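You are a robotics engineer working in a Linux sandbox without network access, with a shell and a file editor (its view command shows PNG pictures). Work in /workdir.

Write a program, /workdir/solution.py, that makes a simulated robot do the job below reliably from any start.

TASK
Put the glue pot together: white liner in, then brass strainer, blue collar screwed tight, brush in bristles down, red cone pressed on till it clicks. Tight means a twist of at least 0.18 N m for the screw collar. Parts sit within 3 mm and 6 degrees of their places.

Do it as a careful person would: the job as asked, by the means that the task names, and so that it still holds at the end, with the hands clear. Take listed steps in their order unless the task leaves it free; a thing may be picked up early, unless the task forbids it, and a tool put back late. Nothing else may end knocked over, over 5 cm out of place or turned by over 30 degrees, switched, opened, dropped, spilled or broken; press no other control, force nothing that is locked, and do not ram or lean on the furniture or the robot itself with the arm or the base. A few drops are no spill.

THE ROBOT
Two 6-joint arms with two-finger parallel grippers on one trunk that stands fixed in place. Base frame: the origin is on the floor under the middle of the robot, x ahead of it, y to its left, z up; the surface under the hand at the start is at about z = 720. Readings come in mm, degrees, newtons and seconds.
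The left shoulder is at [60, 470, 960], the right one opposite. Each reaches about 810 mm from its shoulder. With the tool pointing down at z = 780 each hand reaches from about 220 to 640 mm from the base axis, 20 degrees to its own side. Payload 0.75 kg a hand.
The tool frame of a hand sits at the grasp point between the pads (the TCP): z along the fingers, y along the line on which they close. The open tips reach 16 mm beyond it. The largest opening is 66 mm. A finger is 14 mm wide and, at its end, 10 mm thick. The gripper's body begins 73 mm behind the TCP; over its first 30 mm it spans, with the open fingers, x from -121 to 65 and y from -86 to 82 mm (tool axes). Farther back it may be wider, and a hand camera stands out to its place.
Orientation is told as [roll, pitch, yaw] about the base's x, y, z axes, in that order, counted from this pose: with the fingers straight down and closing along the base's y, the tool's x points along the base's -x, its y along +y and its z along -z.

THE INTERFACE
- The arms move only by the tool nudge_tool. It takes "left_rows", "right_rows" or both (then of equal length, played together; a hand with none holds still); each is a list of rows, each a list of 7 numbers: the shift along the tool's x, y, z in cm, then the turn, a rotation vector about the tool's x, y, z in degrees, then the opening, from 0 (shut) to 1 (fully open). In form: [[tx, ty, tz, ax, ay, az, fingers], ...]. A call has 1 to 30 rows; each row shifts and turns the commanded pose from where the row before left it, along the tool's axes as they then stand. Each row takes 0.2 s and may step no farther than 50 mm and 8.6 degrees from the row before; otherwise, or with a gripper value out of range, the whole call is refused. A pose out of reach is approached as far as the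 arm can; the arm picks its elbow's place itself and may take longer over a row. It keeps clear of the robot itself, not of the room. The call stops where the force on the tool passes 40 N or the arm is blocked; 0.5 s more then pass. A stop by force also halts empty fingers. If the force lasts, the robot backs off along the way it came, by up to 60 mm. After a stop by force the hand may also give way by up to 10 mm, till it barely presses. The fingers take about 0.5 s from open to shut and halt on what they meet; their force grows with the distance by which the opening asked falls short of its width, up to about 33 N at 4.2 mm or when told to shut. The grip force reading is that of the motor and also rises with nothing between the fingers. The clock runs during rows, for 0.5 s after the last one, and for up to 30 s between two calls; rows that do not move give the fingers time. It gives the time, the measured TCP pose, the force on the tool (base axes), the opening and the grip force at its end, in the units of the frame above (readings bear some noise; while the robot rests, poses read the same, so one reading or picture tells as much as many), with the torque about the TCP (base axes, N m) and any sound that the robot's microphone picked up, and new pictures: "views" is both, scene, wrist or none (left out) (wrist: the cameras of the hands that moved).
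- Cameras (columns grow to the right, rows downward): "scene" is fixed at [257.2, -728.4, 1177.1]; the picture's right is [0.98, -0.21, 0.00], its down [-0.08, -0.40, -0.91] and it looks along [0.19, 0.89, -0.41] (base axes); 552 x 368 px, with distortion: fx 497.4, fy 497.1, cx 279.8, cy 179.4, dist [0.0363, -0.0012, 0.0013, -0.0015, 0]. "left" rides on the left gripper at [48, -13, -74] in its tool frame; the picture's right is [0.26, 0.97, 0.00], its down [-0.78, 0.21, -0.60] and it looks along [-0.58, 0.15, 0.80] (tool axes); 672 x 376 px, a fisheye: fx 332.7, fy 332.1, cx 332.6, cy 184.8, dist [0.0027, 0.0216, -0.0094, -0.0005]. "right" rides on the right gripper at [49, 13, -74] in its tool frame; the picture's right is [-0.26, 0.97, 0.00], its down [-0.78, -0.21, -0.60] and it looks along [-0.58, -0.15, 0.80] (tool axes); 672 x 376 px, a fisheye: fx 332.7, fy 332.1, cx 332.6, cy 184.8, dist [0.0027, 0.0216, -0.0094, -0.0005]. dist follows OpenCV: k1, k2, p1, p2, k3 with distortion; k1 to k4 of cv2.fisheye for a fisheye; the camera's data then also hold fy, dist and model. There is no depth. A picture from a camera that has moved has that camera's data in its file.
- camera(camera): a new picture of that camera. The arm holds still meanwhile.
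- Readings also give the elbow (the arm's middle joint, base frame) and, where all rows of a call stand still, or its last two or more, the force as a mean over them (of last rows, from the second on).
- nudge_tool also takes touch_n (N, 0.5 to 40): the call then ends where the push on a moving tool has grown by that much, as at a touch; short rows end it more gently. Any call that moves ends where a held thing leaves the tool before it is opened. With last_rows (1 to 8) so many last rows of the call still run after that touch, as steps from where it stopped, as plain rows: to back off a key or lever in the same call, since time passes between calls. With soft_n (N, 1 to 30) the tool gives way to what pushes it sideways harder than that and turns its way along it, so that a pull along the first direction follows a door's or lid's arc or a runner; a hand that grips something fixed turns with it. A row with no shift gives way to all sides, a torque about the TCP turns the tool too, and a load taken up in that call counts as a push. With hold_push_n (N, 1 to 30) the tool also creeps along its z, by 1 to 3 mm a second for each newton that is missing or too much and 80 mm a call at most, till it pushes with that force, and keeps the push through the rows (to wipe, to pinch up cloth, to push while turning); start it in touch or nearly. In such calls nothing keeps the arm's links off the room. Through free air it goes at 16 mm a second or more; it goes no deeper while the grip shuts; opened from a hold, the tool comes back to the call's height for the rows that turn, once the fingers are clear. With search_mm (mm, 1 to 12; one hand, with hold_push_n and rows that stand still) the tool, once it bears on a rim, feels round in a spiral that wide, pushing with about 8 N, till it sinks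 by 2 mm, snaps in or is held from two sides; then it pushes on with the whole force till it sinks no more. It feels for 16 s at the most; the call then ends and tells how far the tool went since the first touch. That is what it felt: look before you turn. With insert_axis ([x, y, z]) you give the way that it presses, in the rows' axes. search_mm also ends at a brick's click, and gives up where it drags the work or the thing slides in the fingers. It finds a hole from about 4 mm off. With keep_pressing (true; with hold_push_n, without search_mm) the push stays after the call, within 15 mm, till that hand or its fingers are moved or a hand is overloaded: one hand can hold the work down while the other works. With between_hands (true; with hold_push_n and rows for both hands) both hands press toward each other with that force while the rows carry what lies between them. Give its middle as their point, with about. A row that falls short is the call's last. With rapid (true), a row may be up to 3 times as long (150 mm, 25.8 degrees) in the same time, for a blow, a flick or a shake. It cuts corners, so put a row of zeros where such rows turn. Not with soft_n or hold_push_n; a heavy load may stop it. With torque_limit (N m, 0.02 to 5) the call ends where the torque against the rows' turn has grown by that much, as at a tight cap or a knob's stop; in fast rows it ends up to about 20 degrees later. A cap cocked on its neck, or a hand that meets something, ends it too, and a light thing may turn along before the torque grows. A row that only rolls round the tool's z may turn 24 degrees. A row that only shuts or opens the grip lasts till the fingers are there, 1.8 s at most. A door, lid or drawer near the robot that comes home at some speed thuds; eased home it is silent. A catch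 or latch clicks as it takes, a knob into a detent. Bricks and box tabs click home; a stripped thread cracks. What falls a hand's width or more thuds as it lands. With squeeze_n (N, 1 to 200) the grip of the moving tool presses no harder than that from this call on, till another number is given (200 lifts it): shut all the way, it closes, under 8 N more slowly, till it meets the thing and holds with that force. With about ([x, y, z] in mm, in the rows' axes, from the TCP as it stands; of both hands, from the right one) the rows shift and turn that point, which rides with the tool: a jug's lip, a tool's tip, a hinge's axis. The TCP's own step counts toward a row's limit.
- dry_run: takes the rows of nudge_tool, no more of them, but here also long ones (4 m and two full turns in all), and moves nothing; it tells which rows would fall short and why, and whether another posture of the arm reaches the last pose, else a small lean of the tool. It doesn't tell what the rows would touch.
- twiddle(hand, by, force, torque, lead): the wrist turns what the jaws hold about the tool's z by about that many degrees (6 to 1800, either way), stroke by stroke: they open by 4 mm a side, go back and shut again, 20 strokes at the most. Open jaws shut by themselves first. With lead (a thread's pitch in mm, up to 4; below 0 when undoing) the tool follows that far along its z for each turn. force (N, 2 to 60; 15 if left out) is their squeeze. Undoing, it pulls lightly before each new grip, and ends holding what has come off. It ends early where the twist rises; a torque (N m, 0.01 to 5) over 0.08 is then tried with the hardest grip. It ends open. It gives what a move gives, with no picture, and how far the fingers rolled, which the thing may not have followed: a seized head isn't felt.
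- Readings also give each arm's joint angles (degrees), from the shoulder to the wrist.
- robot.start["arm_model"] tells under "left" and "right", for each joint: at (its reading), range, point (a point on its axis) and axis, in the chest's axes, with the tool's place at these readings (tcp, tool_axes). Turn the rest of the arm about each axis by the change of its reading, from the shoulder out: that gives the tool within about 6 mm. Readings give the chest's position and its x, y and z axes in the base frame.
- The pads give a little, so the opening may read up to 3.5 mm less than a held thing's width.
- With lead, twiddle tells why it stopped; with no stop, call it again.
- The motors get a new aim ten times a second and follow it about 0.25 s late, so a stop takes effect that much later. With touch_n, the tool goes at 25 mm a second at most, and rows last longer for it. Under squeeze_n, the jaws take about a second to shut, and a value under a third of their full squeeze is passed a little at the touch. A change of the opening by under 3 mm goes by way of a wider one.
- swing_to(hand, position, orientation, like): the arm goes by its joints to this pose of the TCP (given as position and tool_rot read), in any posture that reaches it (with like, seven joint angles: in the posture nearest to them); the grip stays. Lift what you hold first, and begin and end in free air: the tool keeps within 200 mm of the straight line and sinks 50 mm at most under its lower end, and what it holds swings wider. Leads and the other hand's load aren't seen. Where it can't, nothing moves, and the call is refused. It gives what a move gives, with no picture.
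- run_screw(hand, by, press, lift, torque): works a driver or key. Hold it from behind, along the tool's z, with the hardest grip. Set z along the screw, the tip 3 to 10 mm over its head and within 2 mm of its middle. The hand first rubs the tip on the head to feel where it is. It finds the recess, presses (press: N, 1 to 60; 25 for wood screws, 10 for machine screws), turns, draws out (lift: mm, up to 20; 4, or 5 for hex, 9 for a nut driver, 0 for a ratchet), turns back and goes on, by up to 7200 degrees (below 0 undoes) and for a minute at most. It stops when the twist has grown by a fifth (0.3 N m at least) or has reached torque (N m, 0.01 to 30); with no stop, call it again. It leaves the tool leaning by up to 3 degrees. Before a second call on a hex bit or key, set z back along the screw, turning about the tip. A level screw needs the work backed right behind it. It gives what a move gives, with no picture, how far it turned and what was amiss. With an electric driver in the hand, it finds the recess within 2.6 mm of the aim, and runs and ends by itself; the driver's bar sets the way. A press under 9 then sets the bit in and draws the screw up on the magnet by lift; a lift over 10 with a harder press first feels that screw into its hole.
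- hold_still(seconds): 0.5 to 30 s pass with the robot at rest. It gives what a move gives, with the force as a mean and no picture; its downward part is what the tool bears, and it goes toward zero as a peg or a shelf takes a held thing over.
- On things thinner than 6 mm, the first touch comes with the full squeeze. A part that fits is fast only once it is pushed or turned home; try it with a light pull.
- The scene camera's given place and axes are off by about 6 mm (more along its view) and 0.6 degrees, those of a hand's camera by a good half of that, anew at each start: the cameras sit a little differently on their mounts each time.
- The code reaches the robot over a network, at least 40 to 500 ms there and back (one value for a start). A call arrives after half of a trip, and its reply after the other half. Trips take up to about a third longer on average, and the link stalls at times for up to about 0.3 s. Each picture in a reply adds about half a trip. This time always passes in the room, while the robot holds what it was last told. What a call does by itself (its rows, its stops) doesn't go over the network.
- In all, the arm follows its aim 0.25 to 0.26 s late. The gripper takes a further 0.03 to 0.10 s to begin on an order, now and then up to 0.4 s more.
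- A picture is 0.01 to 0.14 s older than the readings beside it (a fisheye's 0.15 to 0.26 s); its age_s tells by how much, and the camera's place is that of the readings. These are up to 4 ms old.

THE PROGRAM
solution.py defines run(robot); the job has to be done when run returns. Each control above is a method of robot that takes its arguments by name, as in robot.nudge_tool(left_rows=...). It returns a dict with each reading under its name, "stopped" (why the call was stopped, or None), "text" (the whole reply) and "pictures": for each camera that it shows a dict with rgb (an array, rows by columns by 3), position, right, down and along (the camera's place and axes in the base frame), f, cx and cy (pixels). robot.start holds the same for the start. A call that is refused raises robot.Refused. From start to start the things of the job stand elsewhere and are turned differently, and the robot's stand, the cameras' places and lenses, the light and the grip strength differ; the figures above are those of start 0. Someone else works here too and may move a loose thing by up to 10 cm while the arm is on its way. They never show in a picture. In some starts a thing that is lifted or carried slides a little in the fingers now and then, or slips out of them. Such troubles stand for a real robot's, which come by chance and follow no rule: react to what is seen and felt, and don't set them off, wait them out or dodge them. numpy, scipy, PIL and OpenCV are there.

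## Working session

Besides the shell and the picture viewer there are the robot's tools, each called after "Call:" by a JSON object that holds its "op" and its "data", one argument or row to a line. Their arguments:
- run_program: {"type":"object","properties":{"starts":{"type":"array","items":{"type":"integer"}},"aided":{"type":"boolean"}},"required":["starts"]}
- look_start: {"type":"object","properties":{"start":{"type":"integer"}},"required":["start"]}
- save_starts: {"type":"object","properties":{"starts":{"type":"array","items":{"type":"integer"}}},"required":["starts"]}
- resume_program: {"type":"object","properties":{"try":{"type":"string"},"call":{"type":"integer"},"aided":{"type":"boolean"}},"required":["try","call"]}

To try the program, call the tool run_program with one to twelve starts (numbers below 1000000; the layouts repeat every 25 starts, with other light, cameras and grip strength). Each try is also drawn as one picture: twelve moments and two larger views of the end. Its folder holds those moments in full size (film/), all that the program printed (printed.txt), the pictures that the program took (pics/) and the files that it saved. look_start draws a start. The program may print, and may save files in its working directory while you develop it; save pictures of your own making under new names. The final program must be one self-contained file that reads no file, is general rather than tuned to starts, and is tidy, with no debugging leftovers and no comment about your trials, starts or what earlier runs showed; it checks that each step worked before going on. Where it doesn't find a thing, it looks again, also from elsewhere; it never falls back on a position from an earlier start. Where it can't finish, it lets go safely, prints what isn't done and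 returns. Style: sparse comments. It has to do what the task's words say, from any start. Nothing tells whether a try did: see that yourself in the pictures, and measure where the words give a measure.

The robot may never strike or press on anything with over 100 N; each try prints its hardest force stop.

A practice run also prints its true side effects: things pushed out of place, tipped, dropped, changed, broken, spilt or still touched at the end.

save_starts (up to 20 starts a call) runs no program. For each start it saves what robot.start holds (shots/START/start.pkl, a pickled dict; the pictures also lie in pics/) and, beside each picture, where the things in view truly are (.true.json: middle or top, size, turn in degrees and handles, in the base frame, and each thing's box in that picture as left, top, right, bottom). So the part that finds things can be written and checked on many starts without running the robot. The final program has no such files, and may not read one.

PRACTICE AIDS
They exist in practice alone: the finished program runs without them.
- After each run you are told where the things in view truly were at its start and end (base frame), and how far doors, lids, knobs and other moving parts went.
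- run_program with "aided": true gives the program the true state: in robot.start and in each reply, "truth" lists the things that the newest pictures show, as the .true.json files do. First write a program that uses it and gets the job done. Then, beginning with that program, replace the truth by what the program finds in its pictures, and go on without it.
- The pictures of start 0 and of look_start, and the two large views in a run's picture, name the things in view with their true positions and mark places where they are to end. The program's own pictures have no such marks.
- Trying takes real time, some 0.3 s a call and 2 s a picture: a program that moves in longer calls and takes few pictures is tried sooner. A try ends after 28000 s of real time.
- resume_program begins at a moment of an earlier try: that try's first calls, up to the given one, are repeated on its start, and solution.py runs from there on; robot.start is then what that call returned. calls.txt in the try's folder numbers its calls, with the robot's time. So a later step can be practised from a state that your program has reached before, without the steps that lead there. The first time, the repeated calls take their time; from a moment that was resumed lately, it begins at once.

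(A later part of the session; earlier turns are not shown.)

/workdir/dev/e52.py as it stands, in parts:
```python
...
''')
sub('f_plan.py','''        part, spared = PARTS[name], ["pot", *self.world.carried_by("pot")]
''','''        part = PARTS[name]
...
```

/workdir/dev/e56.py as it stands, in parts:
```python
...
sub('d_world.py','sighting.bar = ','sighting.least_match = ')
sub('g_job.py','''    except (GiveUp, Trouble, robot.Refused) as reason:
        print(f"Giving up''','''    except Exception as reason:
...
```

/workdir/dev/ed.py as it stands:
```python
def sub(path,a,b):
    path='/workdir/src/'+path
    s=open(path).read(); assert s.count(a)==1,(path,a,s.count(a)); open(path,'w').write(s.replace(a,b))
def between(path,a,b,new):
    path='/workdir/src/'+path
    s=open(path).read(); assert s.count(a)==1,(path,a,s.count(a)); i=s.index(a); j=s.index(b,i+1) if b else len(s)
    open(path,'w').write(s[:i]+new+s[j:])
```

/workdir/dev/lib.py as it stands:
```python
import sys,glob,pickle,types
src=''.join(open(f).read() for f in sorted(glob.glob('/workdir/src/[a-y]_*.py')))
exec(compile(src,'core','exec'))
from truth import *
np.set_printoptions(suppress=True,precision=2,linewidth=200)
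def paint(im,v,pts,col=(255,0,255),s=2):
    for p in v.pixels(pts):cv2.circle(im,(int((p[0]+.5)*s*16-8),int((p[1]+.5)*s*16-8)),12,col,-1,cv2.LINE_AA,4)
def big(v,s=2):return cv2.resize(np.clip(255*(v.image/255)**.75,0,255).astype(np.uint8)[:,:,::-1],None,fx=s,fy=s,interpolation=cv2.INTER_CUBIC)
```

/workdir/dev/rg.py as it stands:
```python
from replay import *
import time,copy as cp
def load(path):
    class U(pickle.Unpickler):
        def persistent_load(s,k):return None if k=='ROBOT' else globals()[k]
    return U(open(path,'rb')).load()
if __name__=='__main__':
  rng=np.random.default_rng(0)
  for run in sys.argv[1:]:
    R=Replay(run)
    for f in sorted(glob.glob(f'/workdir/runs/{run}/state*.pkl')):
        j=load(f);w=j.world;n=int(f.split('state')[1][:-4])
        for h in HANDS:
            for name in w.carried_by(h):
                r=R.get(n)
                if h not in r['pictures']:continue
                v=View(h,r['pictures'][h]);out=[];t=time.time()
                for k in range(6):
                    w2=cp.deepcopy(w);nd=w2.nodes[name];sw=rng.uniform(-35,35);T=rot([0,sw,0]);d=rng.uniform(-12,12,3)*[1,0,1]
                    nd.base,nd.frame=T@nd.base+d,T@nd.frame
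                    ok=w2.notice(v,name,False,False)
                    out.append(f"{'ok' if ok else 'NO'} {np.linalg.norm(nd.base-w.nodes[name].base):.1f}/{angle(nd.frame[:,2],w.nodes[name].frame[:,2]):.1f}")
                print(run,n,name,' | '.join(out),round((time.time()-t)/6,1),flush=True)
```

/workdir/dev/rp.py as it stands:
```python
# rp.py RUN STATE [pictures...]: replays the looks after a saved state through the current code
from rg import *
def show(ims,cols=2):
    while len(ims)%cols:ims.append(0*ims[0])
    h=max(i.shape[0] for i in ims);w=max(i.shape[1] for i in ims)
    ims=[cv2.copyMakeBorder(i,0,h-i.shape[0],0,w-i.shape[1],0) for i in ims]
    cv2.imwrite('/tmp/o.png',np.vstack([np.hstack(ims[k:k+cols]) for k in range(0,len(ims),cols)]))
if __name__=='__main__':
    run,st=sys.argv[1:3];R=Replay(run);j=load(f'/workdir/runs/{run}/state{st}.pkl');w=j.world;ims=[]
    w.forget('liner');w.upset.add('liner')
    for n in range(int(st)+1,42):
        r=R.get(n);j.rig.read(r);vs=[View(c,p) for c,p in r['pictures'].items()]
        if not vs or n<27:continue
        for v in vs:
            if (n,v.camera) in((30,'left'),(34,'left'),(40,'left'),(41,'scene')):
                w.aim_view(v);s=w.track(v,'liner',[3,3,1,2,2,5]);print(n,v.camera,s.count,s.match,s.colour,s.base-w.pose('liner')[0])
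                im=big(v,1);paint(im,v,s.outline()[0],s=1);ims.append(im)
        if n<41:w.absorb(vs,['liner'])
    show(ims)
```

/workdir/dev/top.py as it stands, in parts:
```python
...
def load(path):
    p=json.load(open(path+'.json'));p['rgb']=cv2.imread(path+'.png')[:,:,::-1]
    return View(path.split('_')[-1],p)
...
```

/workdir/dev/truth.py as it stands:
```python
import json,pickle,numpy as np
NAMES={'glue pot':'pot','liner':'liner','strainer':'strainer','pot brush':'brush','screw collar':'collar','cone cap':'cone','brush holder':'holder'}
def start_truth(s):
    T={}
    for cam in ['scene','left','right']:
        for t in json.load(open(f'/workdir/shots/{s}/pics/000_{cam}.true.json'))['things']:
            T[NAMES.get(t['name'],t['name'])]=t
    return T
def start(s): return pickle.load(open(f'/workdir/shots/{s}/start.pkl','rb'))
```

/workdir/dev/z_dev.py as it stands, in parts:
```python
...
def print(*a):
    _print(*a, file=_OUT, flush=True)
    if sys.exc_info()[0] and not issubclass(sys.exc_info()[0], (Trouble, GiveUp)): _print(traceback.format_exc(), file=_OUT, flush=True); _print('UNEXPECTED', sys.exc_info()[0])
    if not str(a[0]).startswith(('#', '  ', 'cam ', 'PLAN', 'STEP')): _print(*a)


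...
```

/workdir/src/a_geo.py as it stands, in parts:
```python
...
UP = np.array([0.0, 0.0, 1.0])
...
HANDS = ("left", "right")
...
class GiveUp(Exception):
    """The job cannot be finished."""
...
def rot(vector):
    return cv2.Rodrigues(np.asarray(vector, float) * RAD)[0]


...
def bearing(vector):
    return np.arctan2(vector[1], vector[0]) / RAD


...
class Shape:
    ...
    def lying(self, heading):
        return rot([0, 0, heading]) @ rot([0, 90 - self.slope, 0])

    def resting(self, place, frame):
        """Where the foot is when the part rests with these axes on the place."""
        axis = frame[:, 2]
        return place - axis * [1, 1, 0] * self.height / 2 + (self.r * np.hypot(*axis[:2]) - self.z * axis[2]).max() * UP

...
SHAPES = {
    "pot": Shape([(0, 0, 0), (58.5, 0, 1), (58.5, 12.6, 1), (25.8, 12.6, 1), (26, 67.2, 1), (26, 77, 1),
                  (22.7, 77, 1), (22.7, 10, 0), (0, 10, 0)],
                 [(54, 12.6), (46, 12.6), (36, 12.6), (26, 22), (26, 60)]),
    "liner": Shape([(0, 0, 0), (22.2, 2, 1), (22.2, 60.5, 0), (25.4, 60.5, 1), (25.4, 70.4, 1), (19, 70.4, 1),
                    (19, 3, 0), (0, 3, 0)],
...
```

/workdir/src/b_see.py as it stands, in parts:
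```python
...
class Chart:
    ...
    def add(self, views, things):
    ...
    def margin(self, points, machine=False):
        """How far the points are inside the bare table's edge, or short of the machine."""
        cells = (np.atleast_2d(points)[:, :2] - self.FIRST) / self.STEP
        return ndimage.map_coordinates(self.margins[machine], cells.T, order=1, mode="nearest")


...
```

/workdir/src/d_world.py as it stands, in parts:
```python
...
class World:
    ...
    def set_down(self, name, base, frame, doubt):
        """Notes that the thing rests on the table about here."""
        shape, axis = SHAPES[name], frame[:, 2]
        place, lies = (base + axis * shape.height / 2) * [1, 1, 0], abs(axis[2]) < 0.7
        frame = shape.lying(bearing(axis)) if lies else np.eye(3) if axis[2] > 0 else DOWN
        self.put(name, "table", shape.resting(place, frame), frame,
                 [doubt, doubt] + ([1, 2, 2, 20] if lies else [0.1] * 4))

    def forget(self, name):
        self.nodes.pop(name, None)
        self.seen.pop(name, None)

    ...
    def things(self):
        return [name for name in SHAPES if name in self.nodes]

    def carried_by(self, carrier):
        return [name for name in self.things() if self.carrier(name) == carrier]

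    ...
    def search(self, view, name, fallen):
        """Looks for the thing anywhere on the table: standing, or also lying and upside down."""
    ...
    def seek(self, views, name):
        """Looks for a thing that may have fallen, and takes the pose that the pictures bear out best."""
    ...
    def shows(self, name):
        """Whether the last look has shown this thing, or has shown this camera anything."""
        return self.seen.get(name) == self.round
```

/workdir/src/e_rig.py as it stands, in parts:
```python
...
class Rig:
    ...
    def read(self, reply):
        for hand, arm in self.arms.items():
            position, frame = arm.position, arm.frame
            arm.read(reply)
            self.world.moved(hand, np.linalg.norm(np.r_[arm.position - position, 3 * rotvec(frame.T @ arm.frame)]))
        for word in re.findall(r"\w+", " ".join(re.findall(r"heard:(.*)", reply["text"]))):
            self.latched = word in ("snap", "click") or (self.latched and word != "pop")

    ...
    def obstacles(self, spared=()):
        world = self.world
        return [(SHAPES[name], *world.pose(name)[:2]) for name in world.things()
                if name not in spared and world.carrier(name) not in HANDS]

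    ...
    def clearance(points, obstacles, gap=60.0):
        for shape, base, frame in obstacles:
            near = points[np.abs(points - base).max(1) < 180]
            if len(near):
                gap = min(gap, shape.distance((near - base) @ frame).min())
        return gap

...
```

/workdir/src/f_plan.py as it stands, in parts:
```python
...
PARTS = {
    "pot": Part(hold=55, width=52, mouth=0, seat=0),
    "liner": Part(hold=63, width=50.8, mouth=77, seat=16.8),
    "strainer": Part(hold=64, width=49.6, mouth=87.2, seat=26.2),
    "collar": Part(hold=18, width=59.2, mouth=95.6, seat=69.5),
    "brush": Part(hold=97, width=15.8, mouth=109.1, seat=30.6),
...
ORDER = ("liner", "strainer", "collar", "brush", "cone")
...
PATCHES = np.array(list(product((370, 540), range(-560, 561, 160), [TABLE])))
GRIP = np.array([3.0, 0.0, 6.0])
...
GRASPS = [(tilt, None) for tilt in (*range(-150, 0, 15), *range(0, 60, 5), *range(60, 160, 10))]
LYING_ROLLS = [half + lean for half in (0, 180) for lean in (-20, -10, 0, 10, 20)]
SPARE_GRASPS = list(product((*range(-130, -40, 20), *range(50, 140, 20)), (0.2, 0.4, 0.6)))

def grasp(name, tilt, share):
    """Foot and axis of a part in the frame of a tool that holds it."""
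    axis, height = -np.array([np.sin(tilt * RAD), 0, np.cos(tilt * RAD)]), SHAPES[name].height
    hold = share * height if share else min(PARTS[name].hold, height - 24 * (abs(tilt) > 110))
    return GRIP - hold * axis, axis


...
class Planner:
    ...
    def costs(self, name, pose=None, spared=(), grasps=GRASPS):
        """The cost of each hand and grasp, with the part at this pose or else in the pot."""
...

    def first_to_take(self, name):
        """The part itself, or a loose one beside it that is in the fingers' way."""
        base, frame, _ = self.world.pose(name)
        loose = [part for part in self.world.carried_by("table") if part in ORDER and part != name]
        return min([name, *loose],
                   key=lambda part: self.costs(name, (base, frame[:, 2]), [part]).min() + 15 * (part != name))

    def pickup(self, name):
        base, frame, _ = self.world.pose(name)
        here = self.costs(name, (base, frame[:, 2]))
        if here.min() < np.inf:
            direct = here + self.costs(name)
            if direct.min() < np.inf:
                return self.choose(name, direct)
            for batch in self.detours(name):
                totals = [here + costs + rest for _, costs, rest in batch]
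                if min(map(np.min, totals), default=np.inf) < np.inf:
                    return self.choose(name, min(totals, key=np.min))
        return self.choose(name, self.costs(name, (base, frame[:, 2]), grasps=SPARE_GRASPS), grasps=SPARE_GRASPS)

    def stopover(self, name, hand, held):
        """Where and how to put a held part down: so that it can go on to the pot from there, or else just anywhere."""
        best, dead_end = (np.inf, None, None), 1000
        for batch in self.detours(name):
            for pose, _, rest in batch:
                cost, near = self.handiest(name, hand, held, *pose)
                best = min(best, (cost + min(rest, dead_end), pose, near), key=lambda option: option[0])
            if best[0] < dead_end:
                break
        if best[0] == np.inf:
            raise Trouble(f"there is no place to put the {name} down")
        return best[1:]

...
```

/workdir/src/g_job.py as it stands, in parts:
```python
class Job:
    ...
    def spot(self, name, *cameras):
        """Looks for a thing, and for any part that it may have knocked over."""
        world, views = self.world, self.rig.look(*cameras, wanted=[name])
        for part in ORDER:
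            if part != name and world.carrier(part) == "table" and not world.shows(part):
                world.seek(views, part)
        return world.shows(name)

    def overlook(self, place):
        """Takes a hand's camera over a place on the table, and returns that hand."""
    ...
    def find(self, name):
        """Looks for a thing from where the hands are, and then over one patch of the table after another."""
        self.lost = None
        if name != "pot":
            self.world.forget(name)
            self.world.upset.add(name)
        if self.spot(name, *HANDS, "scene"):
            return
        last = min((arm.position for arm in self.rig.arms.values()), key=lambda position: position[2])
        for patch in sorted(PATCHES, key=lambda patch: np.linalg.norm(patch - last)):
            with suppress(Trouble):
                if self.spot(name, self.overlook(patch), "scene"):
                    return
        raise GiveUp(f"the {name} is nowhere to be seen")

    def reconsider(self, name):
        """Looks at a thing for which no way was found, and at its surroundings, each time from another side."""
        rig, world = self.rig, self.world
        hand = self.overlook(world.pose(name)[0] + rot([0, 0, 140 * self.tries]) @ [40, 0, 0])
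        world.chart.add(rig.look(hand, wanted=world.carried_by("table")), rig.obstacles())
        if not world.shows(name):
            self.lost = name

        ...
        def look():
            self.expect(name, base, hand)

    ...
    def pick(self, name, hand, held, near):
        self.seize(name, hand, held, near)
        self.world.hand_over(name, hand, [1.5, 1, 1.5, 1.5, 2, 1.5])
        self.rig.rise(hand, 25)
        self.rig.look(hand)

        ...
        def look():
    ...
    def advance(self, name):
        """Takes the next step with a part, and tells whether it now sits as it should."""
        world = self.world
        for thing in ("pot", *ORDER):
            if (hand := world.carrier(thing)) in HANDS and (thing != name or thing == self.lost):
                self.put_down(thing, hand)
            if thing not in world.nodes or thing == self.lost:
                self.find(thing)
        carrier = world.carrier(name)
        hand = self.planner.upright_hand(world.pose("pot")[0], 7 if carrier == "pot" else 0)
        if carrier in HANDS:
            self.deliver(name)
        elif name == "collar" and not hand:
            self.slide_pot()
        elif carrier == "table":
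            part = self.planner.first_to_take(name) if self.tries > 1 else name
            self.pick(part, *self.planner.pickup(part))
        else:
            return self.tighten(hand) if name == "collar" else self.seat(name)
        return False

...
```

```bash
cd /workdir/dev; cat > e60.py <<'E'
from ed import *
between('f_plan.py','''    def first_to_take(self, name):''','''    def pickup(self, name):''','')
sub('f_plan.py','''    def stopover(self, name, hand, held):''','''    def clearing_pickup(self, name):
        """A part and its pickup: a loose one that is in the way and can be moved, or else this one."""
        base, frame, _ = self.world.pose(name)
        loose = [part for part in self.world.carried_by("table") if part in ORDER and part != name]
        ranked = sorted([name, *loose],
                        key=lambda part: self.costs(name, (base, frame[:, 2]), [part]).min() + 15 * (part != name))
        for part in ranked[:ranked.index(name)]:
            with suppress(NoWay):
                return part, *self.pickup(part)
        return name, *self.pickup(name)

    def stopover(self, name, hand, held):''')
sub('g_job.py','''        elif carrier == "table":
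            part = self.planner.first_to_take(name) if self.tries > 1 else name
            self.pick(part, *self.planner.pickup(part))
''','''        elif carrier == "table" and self.tries > 1:
            self.pick(*self.planner.clearing_pickup(name))
        elif carrier == "table":
            self.pick(name, *self.planner.pickup(name))
''')
sub('g_job.py','''                world.seek(views, part)
        return world.shows(name)
''','''                world.seek(views, part)
        return views
''')
sub('g_job.py','''        if self.spot(name, *HANDS, "scene"):
            return
        last = min((arm.position for arm in self.rig.arms.values()), key=lambda position: position[2])
        for patch in sorted(PATCHES, key=lambda patch: np.linalg.norm(patch - last)):
            with suppress(Trouble):
                if self.spot(name, self.overlook(patch), "scene"):
                    return
        raise GiveUp(f"the {name} is nowhere to be seen")
''','''        self.spot(name, *HANDS, "scene")
        last = min((arm.position for arm in self.rig.arms.values()), key=lambda position: position[2])
        patches = sorted(PATCHES, key=lambda patch: np.linalg.norm(patch - last))
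        while not self.world.shows(name):
            if not patches:
                raise GiveUp(f"the {name} is nowhere to be seen")
            with suppress(Trouble):
                self.spot(name, self.overlook(patches.pop(0)), "scene")
''')
sub('g_job.py','world.chart.add(rig.look(hand, wanted=world.carried_by("table")), rig.obstacles())','world.chart.add(self.spot(name, hand), rig.obstacles())')
E
python e60.py; cat > gp.py <<'E'
# how often a fallen part has no grasp
from rp import *
import re,copy
rng=np.random.default_rng(int(sys.argv[1]));out=[]
for f in sorted(glob.glob('/tmp/cb/*.pkl'))[int(sys.argv[1])::2]:
    run=f[8:-4];t=open(f'/workdir/runs/{run}/debug.txt').read()
    st=re.search(r'STATE (\d+)\nPLAN strainer',t)[1]
    j=load(f'/workdir/runs/{run}/state{st}.pkl');w=j.world;name='strainer';sh=SHAPES[name];p0=w.pose(name)[0]*[1,1,0];pot=w.pose('pot')[0]*[1,1,0]
    for k in range(14):
        start=p0+(pot-p0)*rng.choice([0,0,0,.3]);way=rot([0,0,rng.uniform(0,360)])[:,0];fr=sh.lying(rng.uniform(0,360));obs=j.rig.obstacles([name]);best=None
        for d in np.arange(0,rng.uniform(30,130),2):
            b=sh.resting(start+d*way+w.pose('table')[0][2]*UP,fr);pts=sh.hull@fr.T+b
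            if j.rig.clearance(pts,obs)>0 and w.chart.margin(pts,True).min()>0 and w.chart.margin(b)>0:best=b
            elif best is not None:break
        if best is not None:out.append((run,st,best,fr))
pickle.dump(out,open(f'/tmp/gp{sys.argv[1]}.pkl','wb'))
E
cat > gp2.py <<'E'
from rp import *
bad=[];cases=pickle.load(open(sys.argv[1],'rb'));n2=0
for run,st,b,fr in cases:
    j=load(f'/workdir/runs/{run}/state{st}.pkl');w=j.world;name='strainer';w.set_down(name,b,fr,1);P=j.planner
    pose=(w.pose(name)[0],fr[:,2])
    if P.costs(name,pose).min()<np.inf or P.costs(name,pose,grasps=SPARE_GRASPS).min()<np.inf:continue
    why=[t for t in w.things() if t!=name and min(P.costs(name,pose,[t],g).min() for g in(GRASPS,SPARE_GRASPS))<np.inf]
    free=min(P.costs(name,pose,w.things(),g).min() for g in(GRASPS,SPARE_GRASPS))<np.inf
    print(run,(b+35*fr[:,2]).round(),round(bearing(fr[:,2])),'blockers',why,'reach ok' if free else 'NO REACH',round(w.chart.margin(b+35*fr[:,2])[0]),flush=True)
    if not set(why)&set(ORDER):bad.append((run,st,b,fr))
print(len(cases),'cases',len(bad),'bad');pickle.dump(bad,open(sys.argv[2],'wb'))
E
export OMP_NUM_THREADS=1; python gp.py 0; python gp.py 1; time (python gp2.py /tmp/gp0.pkl /tmp/bad0.pkl > /tmp/a.txt 2>&1 & python gp2.py /tmp/gp1.pkl /tmp/bad1.pkl > /tmp/b.txt 2>&1; wait); cat /tmp/a.txt /tmp/b.txt
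```

```text
038_start100 [446.  -4. 742.] -23 blockers ['brush'] reach ok 91
038_start100 [503.  -5. 742.] -127 blockers ['liner', 'brush'] reach ok 148
038_start100 [445.  68. 742.] -40 blockers ['brush'] reach ok 90
038_start102 [650. 248. 741.] -49 blockers [] NO REACH 38
038_start104 [701. 113. 741.] 24 blockers [] NO REACH 117
038_start109 [701. 150. 742.] -84 blockers [] NO REACH 100
038_start109 [697. 159. 742.] 66 blockers [] NO REACH 91
038_start111 [465. -20. 738.] 31 blockers ['brush', 'holder'] reach ok 155
039_start112 [646. 139. 742.] -103 blockers [] NO REACH 66
039_start116 [566. -20. 742.] -22 blockers [] reach ok 216
039_start116 [ 714. -100.  742.] 116 blockers [] NO REACH 92
039_start116 [ 710. -138.  742.] -102 blockers [] NO REACH 73
039_start116 [ 692. -116.  742.] -59 blockers [] NO REACH 99
039_start122 [460. 365. 742.] -26 blockers [] NO REACH 36
179 cases 10 bad
038_start101 [458. 306. 742.] 94 blockers [] NO REACH 42
038_start108 [514.  20. 742.] 54 blockers ['brush'] reach ok 159
038_start108 [553.   7. 742.] 68 blockers [] reach ok 198
038_start108 [592. 138. 742.] -57 blockers ['brush'] reach ok 86
038_start108 [537.   8. 742.] -110 blockers ['liner'] reach ok 182
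038_start108 [555.  27. 742.] -87 blockers ['brush'] reach ok 199
038_start108 [541.  18. 742.] 137 blockers ['brush'] reach ok 186
038_start108 [709.  84. 742.] 178 blockers [] NO REACH 82
038_start108 [634.  37. 742.] 6 blockers [] NO REACH 154
038_start108 [698.  70. 742.] 94 blockers [] NO REACH 97
038_start108 [596.  39. 742.] -133 blockers [] reach ok 174
038_start108 [587.  31. 742.] 10 blockers [] NO REACH 184
039_start119 [630. 163. 742.] -85 blockers [] NO REACH 60
041_start124 [604.  10. 741.] -35 blockers ['brush'] reach ok 148
041_start124 [563.  -7. 741.] -31 blockers ['liner', 'brush'] reach ok 177
041_start124 [623.  37. 741.] -96 blockers [] NO REACH 119
041_start132 [427.  20. 742.] -67 blockers ['cone'] reach ok 122
181 cases 9 bad
real	2m31.744s
user	4m33.856s
sys	0m0.613s
```

```bash
cd /workdir/dev; export OMP_NUM_THREADS=1; sed -e "s/name='strainer'/name='brush';w.forget('strainer');w.forget('collar')/; s#/tmp/gp#/tmp/gb#" gp.py > gb.py; sed -e "s/name='strainer'/name='brush';w.forget('strainer');w.forget('collar')/" gp2.py > gb2.py; python gb.py 0; python gb.py 1; time (python gb2.py /tmp/gb0.pkl /tmp/bad0.pkl > /tmp/a.txt 2>&1 & python gb2.py /tmp/gb1.pkl /tmp/bad1.pkl > /tmp/b.txt 2>&1; wait); cat /tmp/a.txt /tmp/b.txt
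```

```text
038_start102 [567. -45. 730.] 121 blockers ['cone', 'holder'] reach ok 175
038_start102 [ 612. -133.  730.] 131 blockers [] NO REACH 87
038_start102 [514. -38. 730.] -169 blockers ['cone'] reach ok 204
038_start102 [655.  -0. 730.] -98 blockers [] NO REACH 95
038_start102 [674. -74. 730.] -49 blockers [] NO REACH 76
038_start102 [623. -94. 730.] 54 blockers [] NO REACH 102
038_start104 [511. -53. 731.] 149 blockers ['pot'] reach ok 156
038_start106 [486.  26. 732.] 28 blockers ['holder'] reach ok 176
038_start106 [497.  50. 732.] -32 blockers ['pot', 'holder'] reach ok 187
038_start106 [590.  49. 732.] -171 blockers ['holder'] reach ok 140
038_start106 [572.  35. 732.] -7 blockers [] NO REACH 158
038_start111 [480. -93. 727.] 130 blockers ['pot', 'holder'] reach ok 170
039_start112 [554. -90. 732.] -63 blockers ['cone'] reach ok 209
039_start112 [685.   6. 732.] -104 blockers [] NO REACH 105
039_start112 [ 668. -130.  732.] -168 blockers ['cone'] reach ok 112
039_start112 [549.  -6. 732.] 62 blockers [] NO REACH 204
039_start112 [656.  16. 732.] -109 blockers [] NO REACH 134
039_start112 [664. -85. 732.] 72 blockers [] NO REACH 116
039_start112 [702. -37. 732.] 59 blockers [] NO REACH 82
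039_start112 [661.   0. 732.] -103 blockers [] NO REACH 129
039_start116 [577.  99. 732.] 31 blockers [] NO REACH 175
039_start116 [734. 166. 732.] 116 blockers [] NO REACH 75
039_start116 [569.  93. 732.] 62 blockers [] NO REACH 183
039_start116 [725. 170. 732.] -102 blockers [] NO REACH 83
039_start116 [691. 189. 732.] -59 blockers [] NO REACH 71
039_start116 [660. 157. 732.] -133 blockers [] NO REACH 103
039_start122 [ 264. -140.  732.] 95 blockers [] NO REACH -6
039_start122 [257.  28. 732.] -140 blockers [] NO REACH -13
170 cases 24 bad
038_start101 [302. -20. 732.] 152 blockers ['liner'] reach ok 52
038_start101 [ 242. -149.  732.] 119 blockers [] NO REACH -13
038_start103 [522. -24. 731.] -77 blockers ['cone'] reach ok 167
038_start103 [520. -30. 731.] 69 blockers ['cone'] reach ok 165
038_start103 [580. -45. 731.] -44 blockers [] NO REACH 198
038_start103 [577. -66. 731.] 101 blockers [] NO REACH 188
038_start103 [575. -72. 731.] -41 blockers [] NO REACH 186
038_start103 [514.  97. 731.] -83 blockers [] reach ok 160
038_start103 [548.  63. 731.] -63 blockers [] reach ok 193
038_start103 [497.  19. 731.] 2 blockers [] reach ok 142
038_start103 [467.  19. 731.] 38 blockers [] reach ok 112
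038_start108 [560.  66. 732.] -87 blockers ['holder'] reach ok 163
038_start108 [617.  80. 732.] 94 blockers [] NO REACH 128
038_start108 [539.  56. 732.] -133 blockers [] reach ok 182
038_start108 [485.  25. 732.] 10 blockers ['liner'] reach ok 130
038_start110 [ 620. -182.  732.] -96 blockers [] NO REACH 80
039_start107 [557. -33. 728.] -63 blockers [] NO REACH 155
039_start107 [591. -49. 728.] -89 blockers [] NO REACH 118
039_start107 [629. -15. 728.] -69 blockers [] NO REACH 107
039_start107 [601.  30. 728.] 24 blockers [] NO REACH 134
039_start115 [ 552. -179.  732.] -62 blockers ['cone'] reach ok 194
039_start117 [584. -47. 732.] 76 blockers [] NO REACH 151
039_start119 [ 590. -121.  732.] -27 blockers [] NO REACH 195
039_start119 [677. -42. 732.] -101 blockers [] NO REACH 170
039_start119 [ 608. -126.  732.] 95 blockers [] NO REACH 213
039_start119 [ 733. -122.  732.] -85 blockers [] NO REACH 106
039_start119 [ 672. -229.  732.] 98 blockers [] NO REACH 116
039_start119 [ 660. -220.  732.] -40 blockers [] NO REACH 131
039_start119 [ 659. -132.  732.] 136 blockers [] NO REACH 177
039_start119 [ 657. -148.  732.] 151 blockers [] reach ok 178
039_start119 [ 647. -139.  732.] 112 blockers [] NO REACH 189
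039_start121 [ 620. -115.  732.] 118 blockers [] NO REACH 110
041_start124 [660.  85. 730.] -35 blockers [] NO REACH 70
041_start124 [531.  35. 730.] -101 blockers [] reach ok 159
041_start124 [586.  53. 730.] -88 blockers [] NO REACH 113
041_start124 [575. 104. 730.] 32 blockers [] NO REACH 79
041_start124 [657.  40. 730.] 138 blockers [] NO REACH 115
041_start124 [597. 211. 730.] -99 blockers [] NO REACH 38
041_start124 [628.  55. 730.] -31 blockers [] NO REACH 100
041_start124 [612. 131. 730.] -96 blockers [] NO REACH 33
041_start132 [586. -93. 732.] -23 blockers [] NO REACH 100
173 cases 36 bad
real	2m40.814s
user	4m54.017s
sys	0m0.562s
```

```bash
cd /workdir/dev; export OMP_NUM_THREADS=1; cat > gb3.py <<'E'
from rp import *
import lib
G=lib.__dict__
cases=pickle.load(open(sys.argv[1],'rb'));g0=grasp;name='brush'
def shallow(d):
    def g(name,tilt,share):
        b,a=g0(name,tilt,share);return b+d*UP*bool(share),a
    return g
S2=list(product((*range(-150,-20,20),*range(30,160,20)),(0.15,0.35,0.55,0.85)))
for label,d,op,rolls,sp in (('d5',5,20,20,SPARE_GRASPS),('d5 op12',5,12,20,SPARE_GRASPS),('d5 r30',5,20,30,SPARE_GRASPS),('d5 S2',5,20,20,S2),('d5 op12 r30 S2',5,12,30,S2)):
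    G['grasp']=shallow(d);G['wide_open']=lambda n:min(66,PARTS[n].width+op);G['LYING_ROLLS']=[h+l for h in(0,180) for l in range(-rolls,rolls+1,10)];ok=0
    for run,st,b,fr in cases:
        j=load(f'/workdir/runs/{run}/state{st}.pkl');w=j.world;w.forget('strainer');w.forget('collar');w.set_down(name,b,fr,1);P=j.planner
        ok+=P.costs(name,(w.pose(name)[0],fr[:,2]),grasps=sp).min()<np.inf
    print(label,ok,len(cases),flush=True)
E
(python gb3.py /tmp/bad0.pkl > /tmp/a.txt 2>&1 & python gb3.py /tmp/bad1.pkl > /tmp/b.txt 2>&1; wait); cat /tmp/a.txt /tmp/b.txt
```

```text
d5 9 24
d5 op12 10 24
d5 r30 9 24
d5 S2 10 24
d5 op12 r30 S2 13 24
d5 13 36
d5 op12 17 36
d5 r30 13 36
d5 S2 17 36
d5 op12 r30 S2 26 36
```

```bash
cd /workdir/dev; cat > e61.py <<'E'
from ed import *
sub('f_plan.py','SPARE_GRASPS = list(product((*range(-130, -40, 20), *range(50, 140, 20)), (0.2, 0.4, 0.6)))','SPARE_GRASPS = list(product((*range(-150, -20, 20), *range(30, 160, 20)), (0.15, 0.35, 0.55, 0.8)))')
sub('f_plan.py','''    """Foot and axis of a part in the frame of a tool that holds it."""''','''    """Foot and axis of a part in the frame of a tool that holds it. A spare grasp holds the thin brush in the tips."""''')
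sub('f_plan.py','''    return GRIP - hold * axis, axis''','''    return GRIP + (5 * UP if share and name == "brush" else 0) - hold * axis, axis''')
E
python e61.py; cat z_drop.py; cd ../runs; for r in 126 132; do echo == $r; awk '{print $1,$2}' 040_start$r/calls.txt | tr '\n' ',' | cut -c1-2500; echo; ls 040_start$r/pics | grep png | tr '\n' ' '; done
```

```text
def _experiment(robot):
    rng = np.random.default_rng(int(abs(robot.start['left_position'][0] * 1000 + robot.start['right_position'][1] * 10)) + SEED)
    todo = set(DROPS)
    travel, follow, state = Rig.travel, Rig.follow, {}

    def my_travel(self, hand, *a):
        held = self.world.carried_by(hand)
        state['drop'] = held[0] if held and held[0] in todo else None
        try:
            return travel(self, hand, *a)
        finally:
            state['drop'] = None

    def my_follow(self, hand, path):
        name = state.get('drop')
        if not name:
            return follow(self, hand, path)
        todo.discard(name)
        k = max(1, int(len(path) * rng.uniform(*SHARE)))
        follow(self, hand, path[:k])
        print('DROP', name, 'at', self.world.pose(name)[0])
        self.grip(hand, self.arms[hand].opening + 6)
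        self.grip(hand, 0)
        raise Trouble('dropped on purpose')
    Rig.travel, Rig.follow = my_travel, my_follow
    _run(robot)


SEED, SHARE, DROPS = 1, (0.08, 0.75), ORDER
== 126
1 9.0,2 9.8,3 13.4,4 14.1,5 25.4,6 26.1,7 30.2,8 31.0,9 34.4,10 35.2,11 46.7,12 47.5,13 57.3,14 58.0,15 60.9,16 61.6,17 63.9,18 64.6,19 66.6,20 67.7,21 69.3,22 70.0,23 76.1,24 76.8,25 81.9,26 84.3,27 86.6,28 87.4,29 96.6,30 100.1,31 100.9,32 104.9,33 106.7,34 107.5,35 115.3,36 116.0,37 118.9,38 121.2,39 122.0,40 124.1,41 124.8,42 126.8,43 128.5,44 129.3,45 135.6,46 136.3,47 140.1,48 142.7,49 145.0,50 145.8,51 154.1,52 154.8,53 157.8,54 159.8,55 160.5,56 169.3,57 175.2,58 175.9,59 179.1,60 181.5,61 183.8,62 184.6,63 188.0,64 188.8,65 191.2,66 193.0,67 193.7,68 201.1,69 201.8,70 207.3,71 208.1,72 213.5,73 214.3,74 221.1,75 221.9,76 225.0,77 227.5,78 228.2,79 235.5,80 242.2,81 246.8,82 249.2,83 251.6,84 253.9,85 254.7,86 257.5,87 258.6,88 265.2,89 266.4,90 269.0,91 269.8,92 277.8,93 284.4,94 285.7,95 288.1,96 290.4,97 291.2,98 294.2,99 295.9,100 302.4,101 303.6,102 306.2,103 306.9,104 314.8,105 321.3,106 322.7,107 325.0,108 327.4,109 328.2,110 331.4,111 332.6,112 338.3,113 341.5,114 342.6,115 345.3,116 346.1,117 354.1,118 360.7,119 362.0,120 364.4,121 366.8,122 367.5,123 370.8,124 372.5,125 379.4,126 383.8,127 384.8,128 385.7,129 386.7,130 387.6,131 388.6,132 391.1,133 391.8,134 401.4,135 406.7,136 407.4,137 410.3,138 411.0,139 413.7,140 414.4,141 416.2,142 418.0,143 418.7,144 426.3,145 427.4,146 428.2,147 431.6,148 434.1,149 434.9,150 439.4,151 441.8,152 444.2,153 446.6,154 449.0,155 451.3,156 453.8,157 456.1,158 458.7,159 459.5,160 465.8,161 467.2,162 469.8,163 470.6,164 474.6,165 475.3,166 479.9,167 482.3,168 484.7,169 485.4,170 487.6,171 489.8,172 492.1,173 492.8,174 502.5,175 503.2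,176 506.3,177 507.1,178 510.6,179 511.4,180 513.5,181 515.3,182 516.1,183 523.8,184 524.6,185 528.1,186 528.9,187 531.5,188 533.9,189 536.3,190 537.1,191 540.9,192 541.6,193 543.7,194 546.9,195 547.6,196 555.6,197 556.9,198 562.4,199 564.8,200 567.2,201 567.9,202 572.6,203 574.4,204 575.2,205 582.2,

000_left.png 000_right.png 000_scene.png 003_right.png 005_right.png 009_right.png 011_left.png 014_left.png 017_left.png 020_left.png 022_left.png 025_left.png 030_left.png 033_left.png 033_right.png 038_left.png 038_right.png 043_left.png 043_right.png 047_left.png 047_right.png 050_left.png 053_left.png 056_left.png 060_left.png 063_left.png 063_right.png 068_left.png 068_right.png 071_left.png 071_right.png 074_left.png 074_right.png 078_right.png 083_right.png 085_right.png 089_right.png 092_left.png 092_right.png 094_left.png 094_right.png 097_left.png 097_right.png 099_left.png 099_right.png 103_left.png 103_right.png 111_left.png 111_right.png 118_left.png 118_right.png 125_left.png 125_right.png 132_left.png 132_right.png 139_left.png 139_right.png 147_left.png 147_right.png 154_left.png 154_right.png 166_left.png 166_right.png 170_right.png 172_right.png 174_right.png 177_right.png 181_left.png 181_right.png 184_left.png 184_right.png 195_left.png 195_right.png 199_left.png 199_right.png 202_left.png 202_right.png 206_left.png 206_right.png 207_left.png 207_right.png 210_left.png 210_right.png 213_right.png 215_right.png 217_right.png 220_right.png 222_left.png 222_right.png 224_left.png 224_right.png 229_left.png 229_right.png 231_left.png 231_right.png 234_left.png 234_right.png 241_left.png 241_right.png 244_left.png 244_right.png == 132
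1 8.9,2 9.8,3 13.7,4 14.6,5 27.3,6 28.2,7 32.5,8 33.4,9 37.5,10 38.5,11 52.2,12 53.1,13 63.8,14 64.7,15 67.5,16 70.1,17 71.0,18 73.3,19 74.2,20 75.9,21 77.8,22 78.8,23 85.0,24 86.1,25 89.7,26 90.6,27 99.1,28 103.4,29 106.7,30 109.7,31 110.6,32 112.9,33 115.1,34 116.0,35 124.8,36 125.7,37 129.0,38 131.6,39 132.5,40 135.0,41 135.9,42 138.2,43 140.1,44 141.1,45 149.0,46 151.3,47 152.2,48 155.7,49 158.2,50 159.1,51 166.7,52 167.6,53 170.2,54 172.4,55 173.3,56 180.9,57 181.8,58 185.8,59 186.7,60 189.4,61 190.4,62 192.3,63 195.2,64 200.0,65 200.9,66 204.8,67 207.6,68 210.1,69 211.1,70 214.1,71 215.0,72 216.8,73 218.8,74 219.7,75 227.7,76 232.1,77 233.0,78 237.0,79 239.8,80 242.3,81 243.2,82 248.7,83 249.6,84 252.2,85 254.8,86 255.7,87 263.9,88 270.8,89 273.6,90 276.1,91 277.0,92 279.9,93 281.2,94 288.4,95 289.7,96 292.6,97 293.6,98 301.8,99 308.5,100 310.0,101 312.6,102 313.5,103 316.4,104 317.7,105 324.4,106 325.6,107 328.4,108 329.3,109 337.3,110 344.1,111 345.6,112 348.1,113 350.7,114 353.3,115 356.1,116 357.0,117 359.9,118 361.2,119 367.1,120 370.4,121 371.7,122 374.5,123 375.4,124 383.4,125 390.1,126 391.6,127 394.2,128 396.8,129 399.3,130 401.8,131 402.7,132 405.9,133 407.2,134 414.4,135 419.0,136 420.2,137 421.3,138 422.4,139 423.5,140 424.6,141 425.8,142 427.1,143 429.7,144 430.7,145 437.8,146 438.7,147 443.0,148 443.9,149 446.6,150 447.5,151 449.2,152 451.4,153 452.3,154 460.0,155 462.5,156 463.4,157 467.0,158 469.6,159 472.1,160 474.9,161 477.4,162 478.4,163 483.1,164 485.6,165 488.2,166 490.7,167 491.6,168 495.5,169 496.4,170 498.6,171 501.2,172 503.9,173 504.8,174 515.8,175 517.4,176 518.3,177 521.5,178 522.5,179 526.2,180 527.1,181 529.6,182 531.5,183 532.4,184 540.5,185 542.7,186 543.6,187 547.6,188 550.2,189 551.1,190 554.3,191 556.8,192 559.4,193 561.9,194 564.6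,195 565.6,196 569.6,197 570.5,198 573.1,199 576.3,200 577.2,201 580.4,202 583.0,203 585.5,204 588.1,205 589.0,206 594.1,207 596.0,208 596.9,209 604.0,

000_left.png 000_right.png 000_scene.png 003_right.png 005_right.png 009_right.png 012_left.png 014_left.png 018_left.png 021_left.png 025_left.png 027_left.png 031_left.png 034_left.png 034_right.png 036_left.png 036_right.png 044_left.png 044_right.png 048_left.png 048_right.png 051_left.png 055_left.png 057_left.png 061_left.png 065_left.png 065_right.png 069_left.png 069_right.png 071_left.png 071_right.png 075_left.png 075_right.png 078_left.png 080_left.png 082_left.png 087_left.png 092_left.png 094_left.png 098_left.png 102_left.png 102_right.png 106_left.png 106_right.png 109_left.png 109_right.png 112_left.png 112_right.png 118_left.png 118_right.png 125_left.png 125_right.png 131_left.png 131_right.png 138_left.png 138_right.png 147_left.png 147_right.png 155_left.png 155_right.png 164_left.png 164_right.png 178_left.png 178_right.png 181_left.png 183_left.png 185_left.png 188_left.png 192_left.png 192_right.png 198_left.png 198_right.png 204_left.png 204_right.png 206_left.png 206_right.png 207_left.png 207_right.png 210_left.png 210_right.png 214_left.png 216_left.png 218_left.png 221_left.png 224_left.png 224_right.png 228_left.png 228_right.png 234_left.png 234_right.png 236_left.png 236_right.png 240_left.png 240_right.png 245_left.png 245_right.png 248_left.png 248_right.png 
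```

View /workdir/runs/040_start132/film.png

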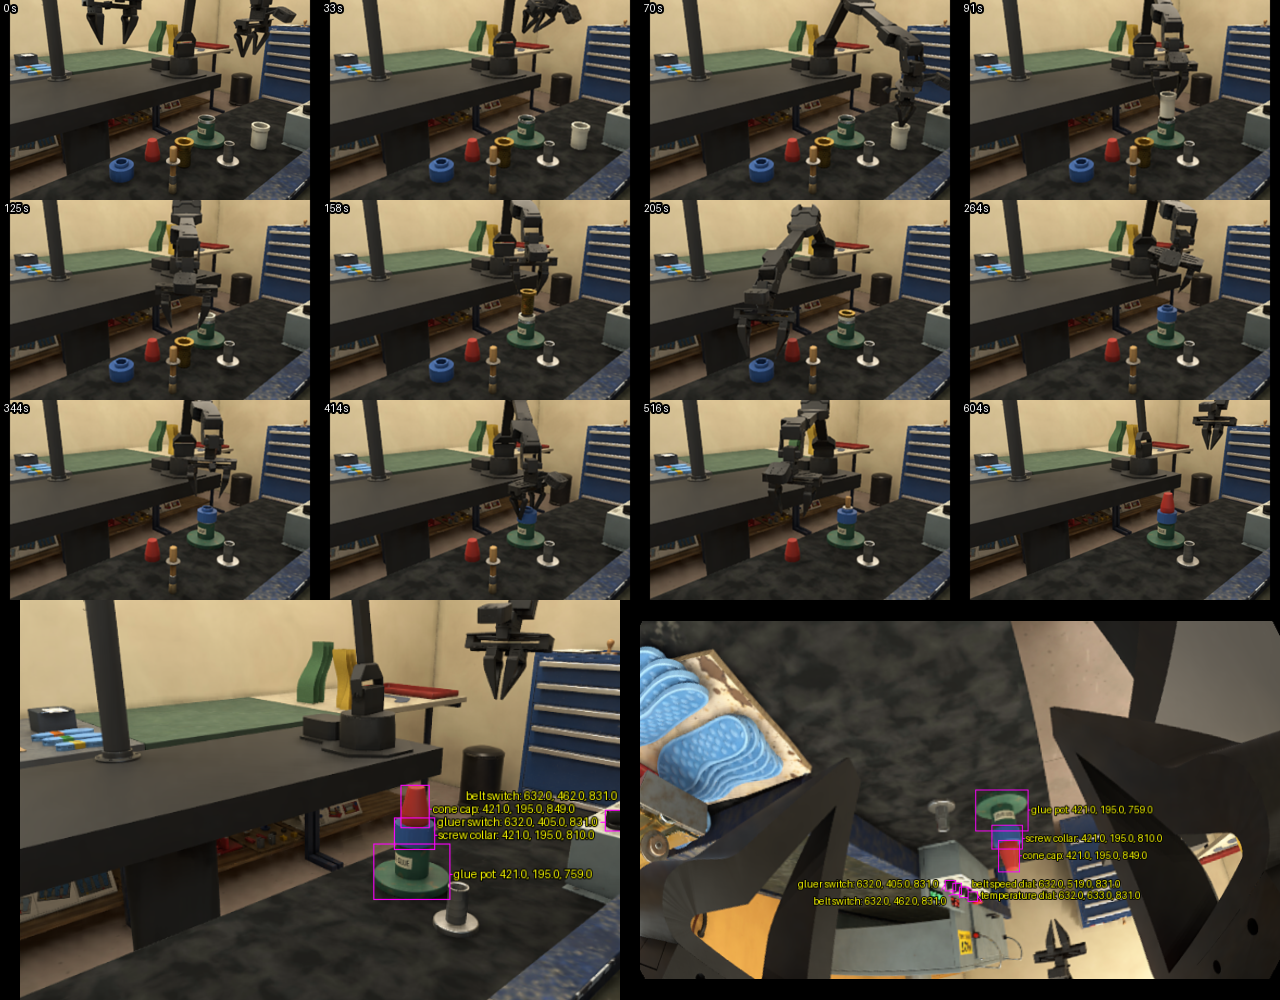

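```bash
cd /workdir; ls; ls bak dev src; cat build.sh; wc -l src/*.py; md5sum bak/sol_040.py solution.py; ls runs | tail -20
```

```text
__pycache__
bak
build.sh
dev
pics
runs
shots
solution.py
src
start0
bak:
sol_019.py
sol_027.py
sol_040.py
src_019
src_023
src_026
src_027
src_029
src_034
src_039
src_a

dev:
a.png
arm0.py
b.png
base.py
cal0.py
cal1.py
cal2.py
cb0.py
cb1.py
cb2.py
cb3.py
ch.py
ch2.py
cl.py
dr.py
e1.py
e50.py
e51.py
e52.py
e53.py
e54.py
e55.py
e56.py
e57.py
e58.py
e59.py
e60.py
e61.py
ed.py
fc.py
fc2.py
fc3.py
fing0.py
fing1.py
fing2.py
fingD.npy
fingM.npy
fingM2.npy
gb.py
gb2.py
gb3.py
gp.py
gp2.py
h1.py
h2.py
h3.py
h4.py
h5.py
h6.py
h7.py
h8.py
kin.py
lag.py
lib.py
m_left_0.png
m_left_1.png
m_left_2.png
m_right_0.png
m_right_1.png
m_right_2.png
m_scene_0.png
m_scene_1.png
m_scene_2.png
mc.py
mont.py
p0.py
p1.py
p8.py
p9.py
poses0.pkl
poses1.pkl
pp.py
q.py
replay.py
rg.py
rows.pkl
rp.py
rp2.py
rp3.py
rp4.py
show.sh
sk.py
sk2.py
sm.py
st.py
sv.py
sv2.py
t1.py
t2.py
t3.py
t4.py
t5.py
t6.py
t7.py
t8.py
t9.py
top.py
tr.py
truth.py
unused.py
vis0.py
w0.py
z_askew.py
z_blind.py
z_dev.py
z_drop.py
z_over.py
z_ramp.py
z_x1.py
z_x2.py

src:
a_geo.py
b_see.py
c_arm.py
d_world.py
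e_rig.py
f_plan.py
g_job.py
#!/bin/bash
cd /workdir
cat src/[a-y]_*.py > solution.py
for f in "$@"; do cat dev/$f.py >> solution.py; done
python -m py_compile solution.py
  311 src/a_geo.py
  335 src/b_see.py
   59 src/c_arm.py
  340 src/d_world.py
  191 src/e_rig.py
  168 src/f_plan.py
  461 src/g_job.py
 1865 total
8acc10bfaa58bfef614bcf005f5fcfe5  bak/sol_040.py
8b999eccc1aed74c39eb286891263bfc  solution.py
039_start118
039_start119
039_start120
039_start121
039_start122
040_start123
040_start124
040_start125
040_start126
040_start127
040_start128
040_start129
040_start130
040_start131
040_start132
040_start133
040_start134
041_start124
041_start126
041_start132
```

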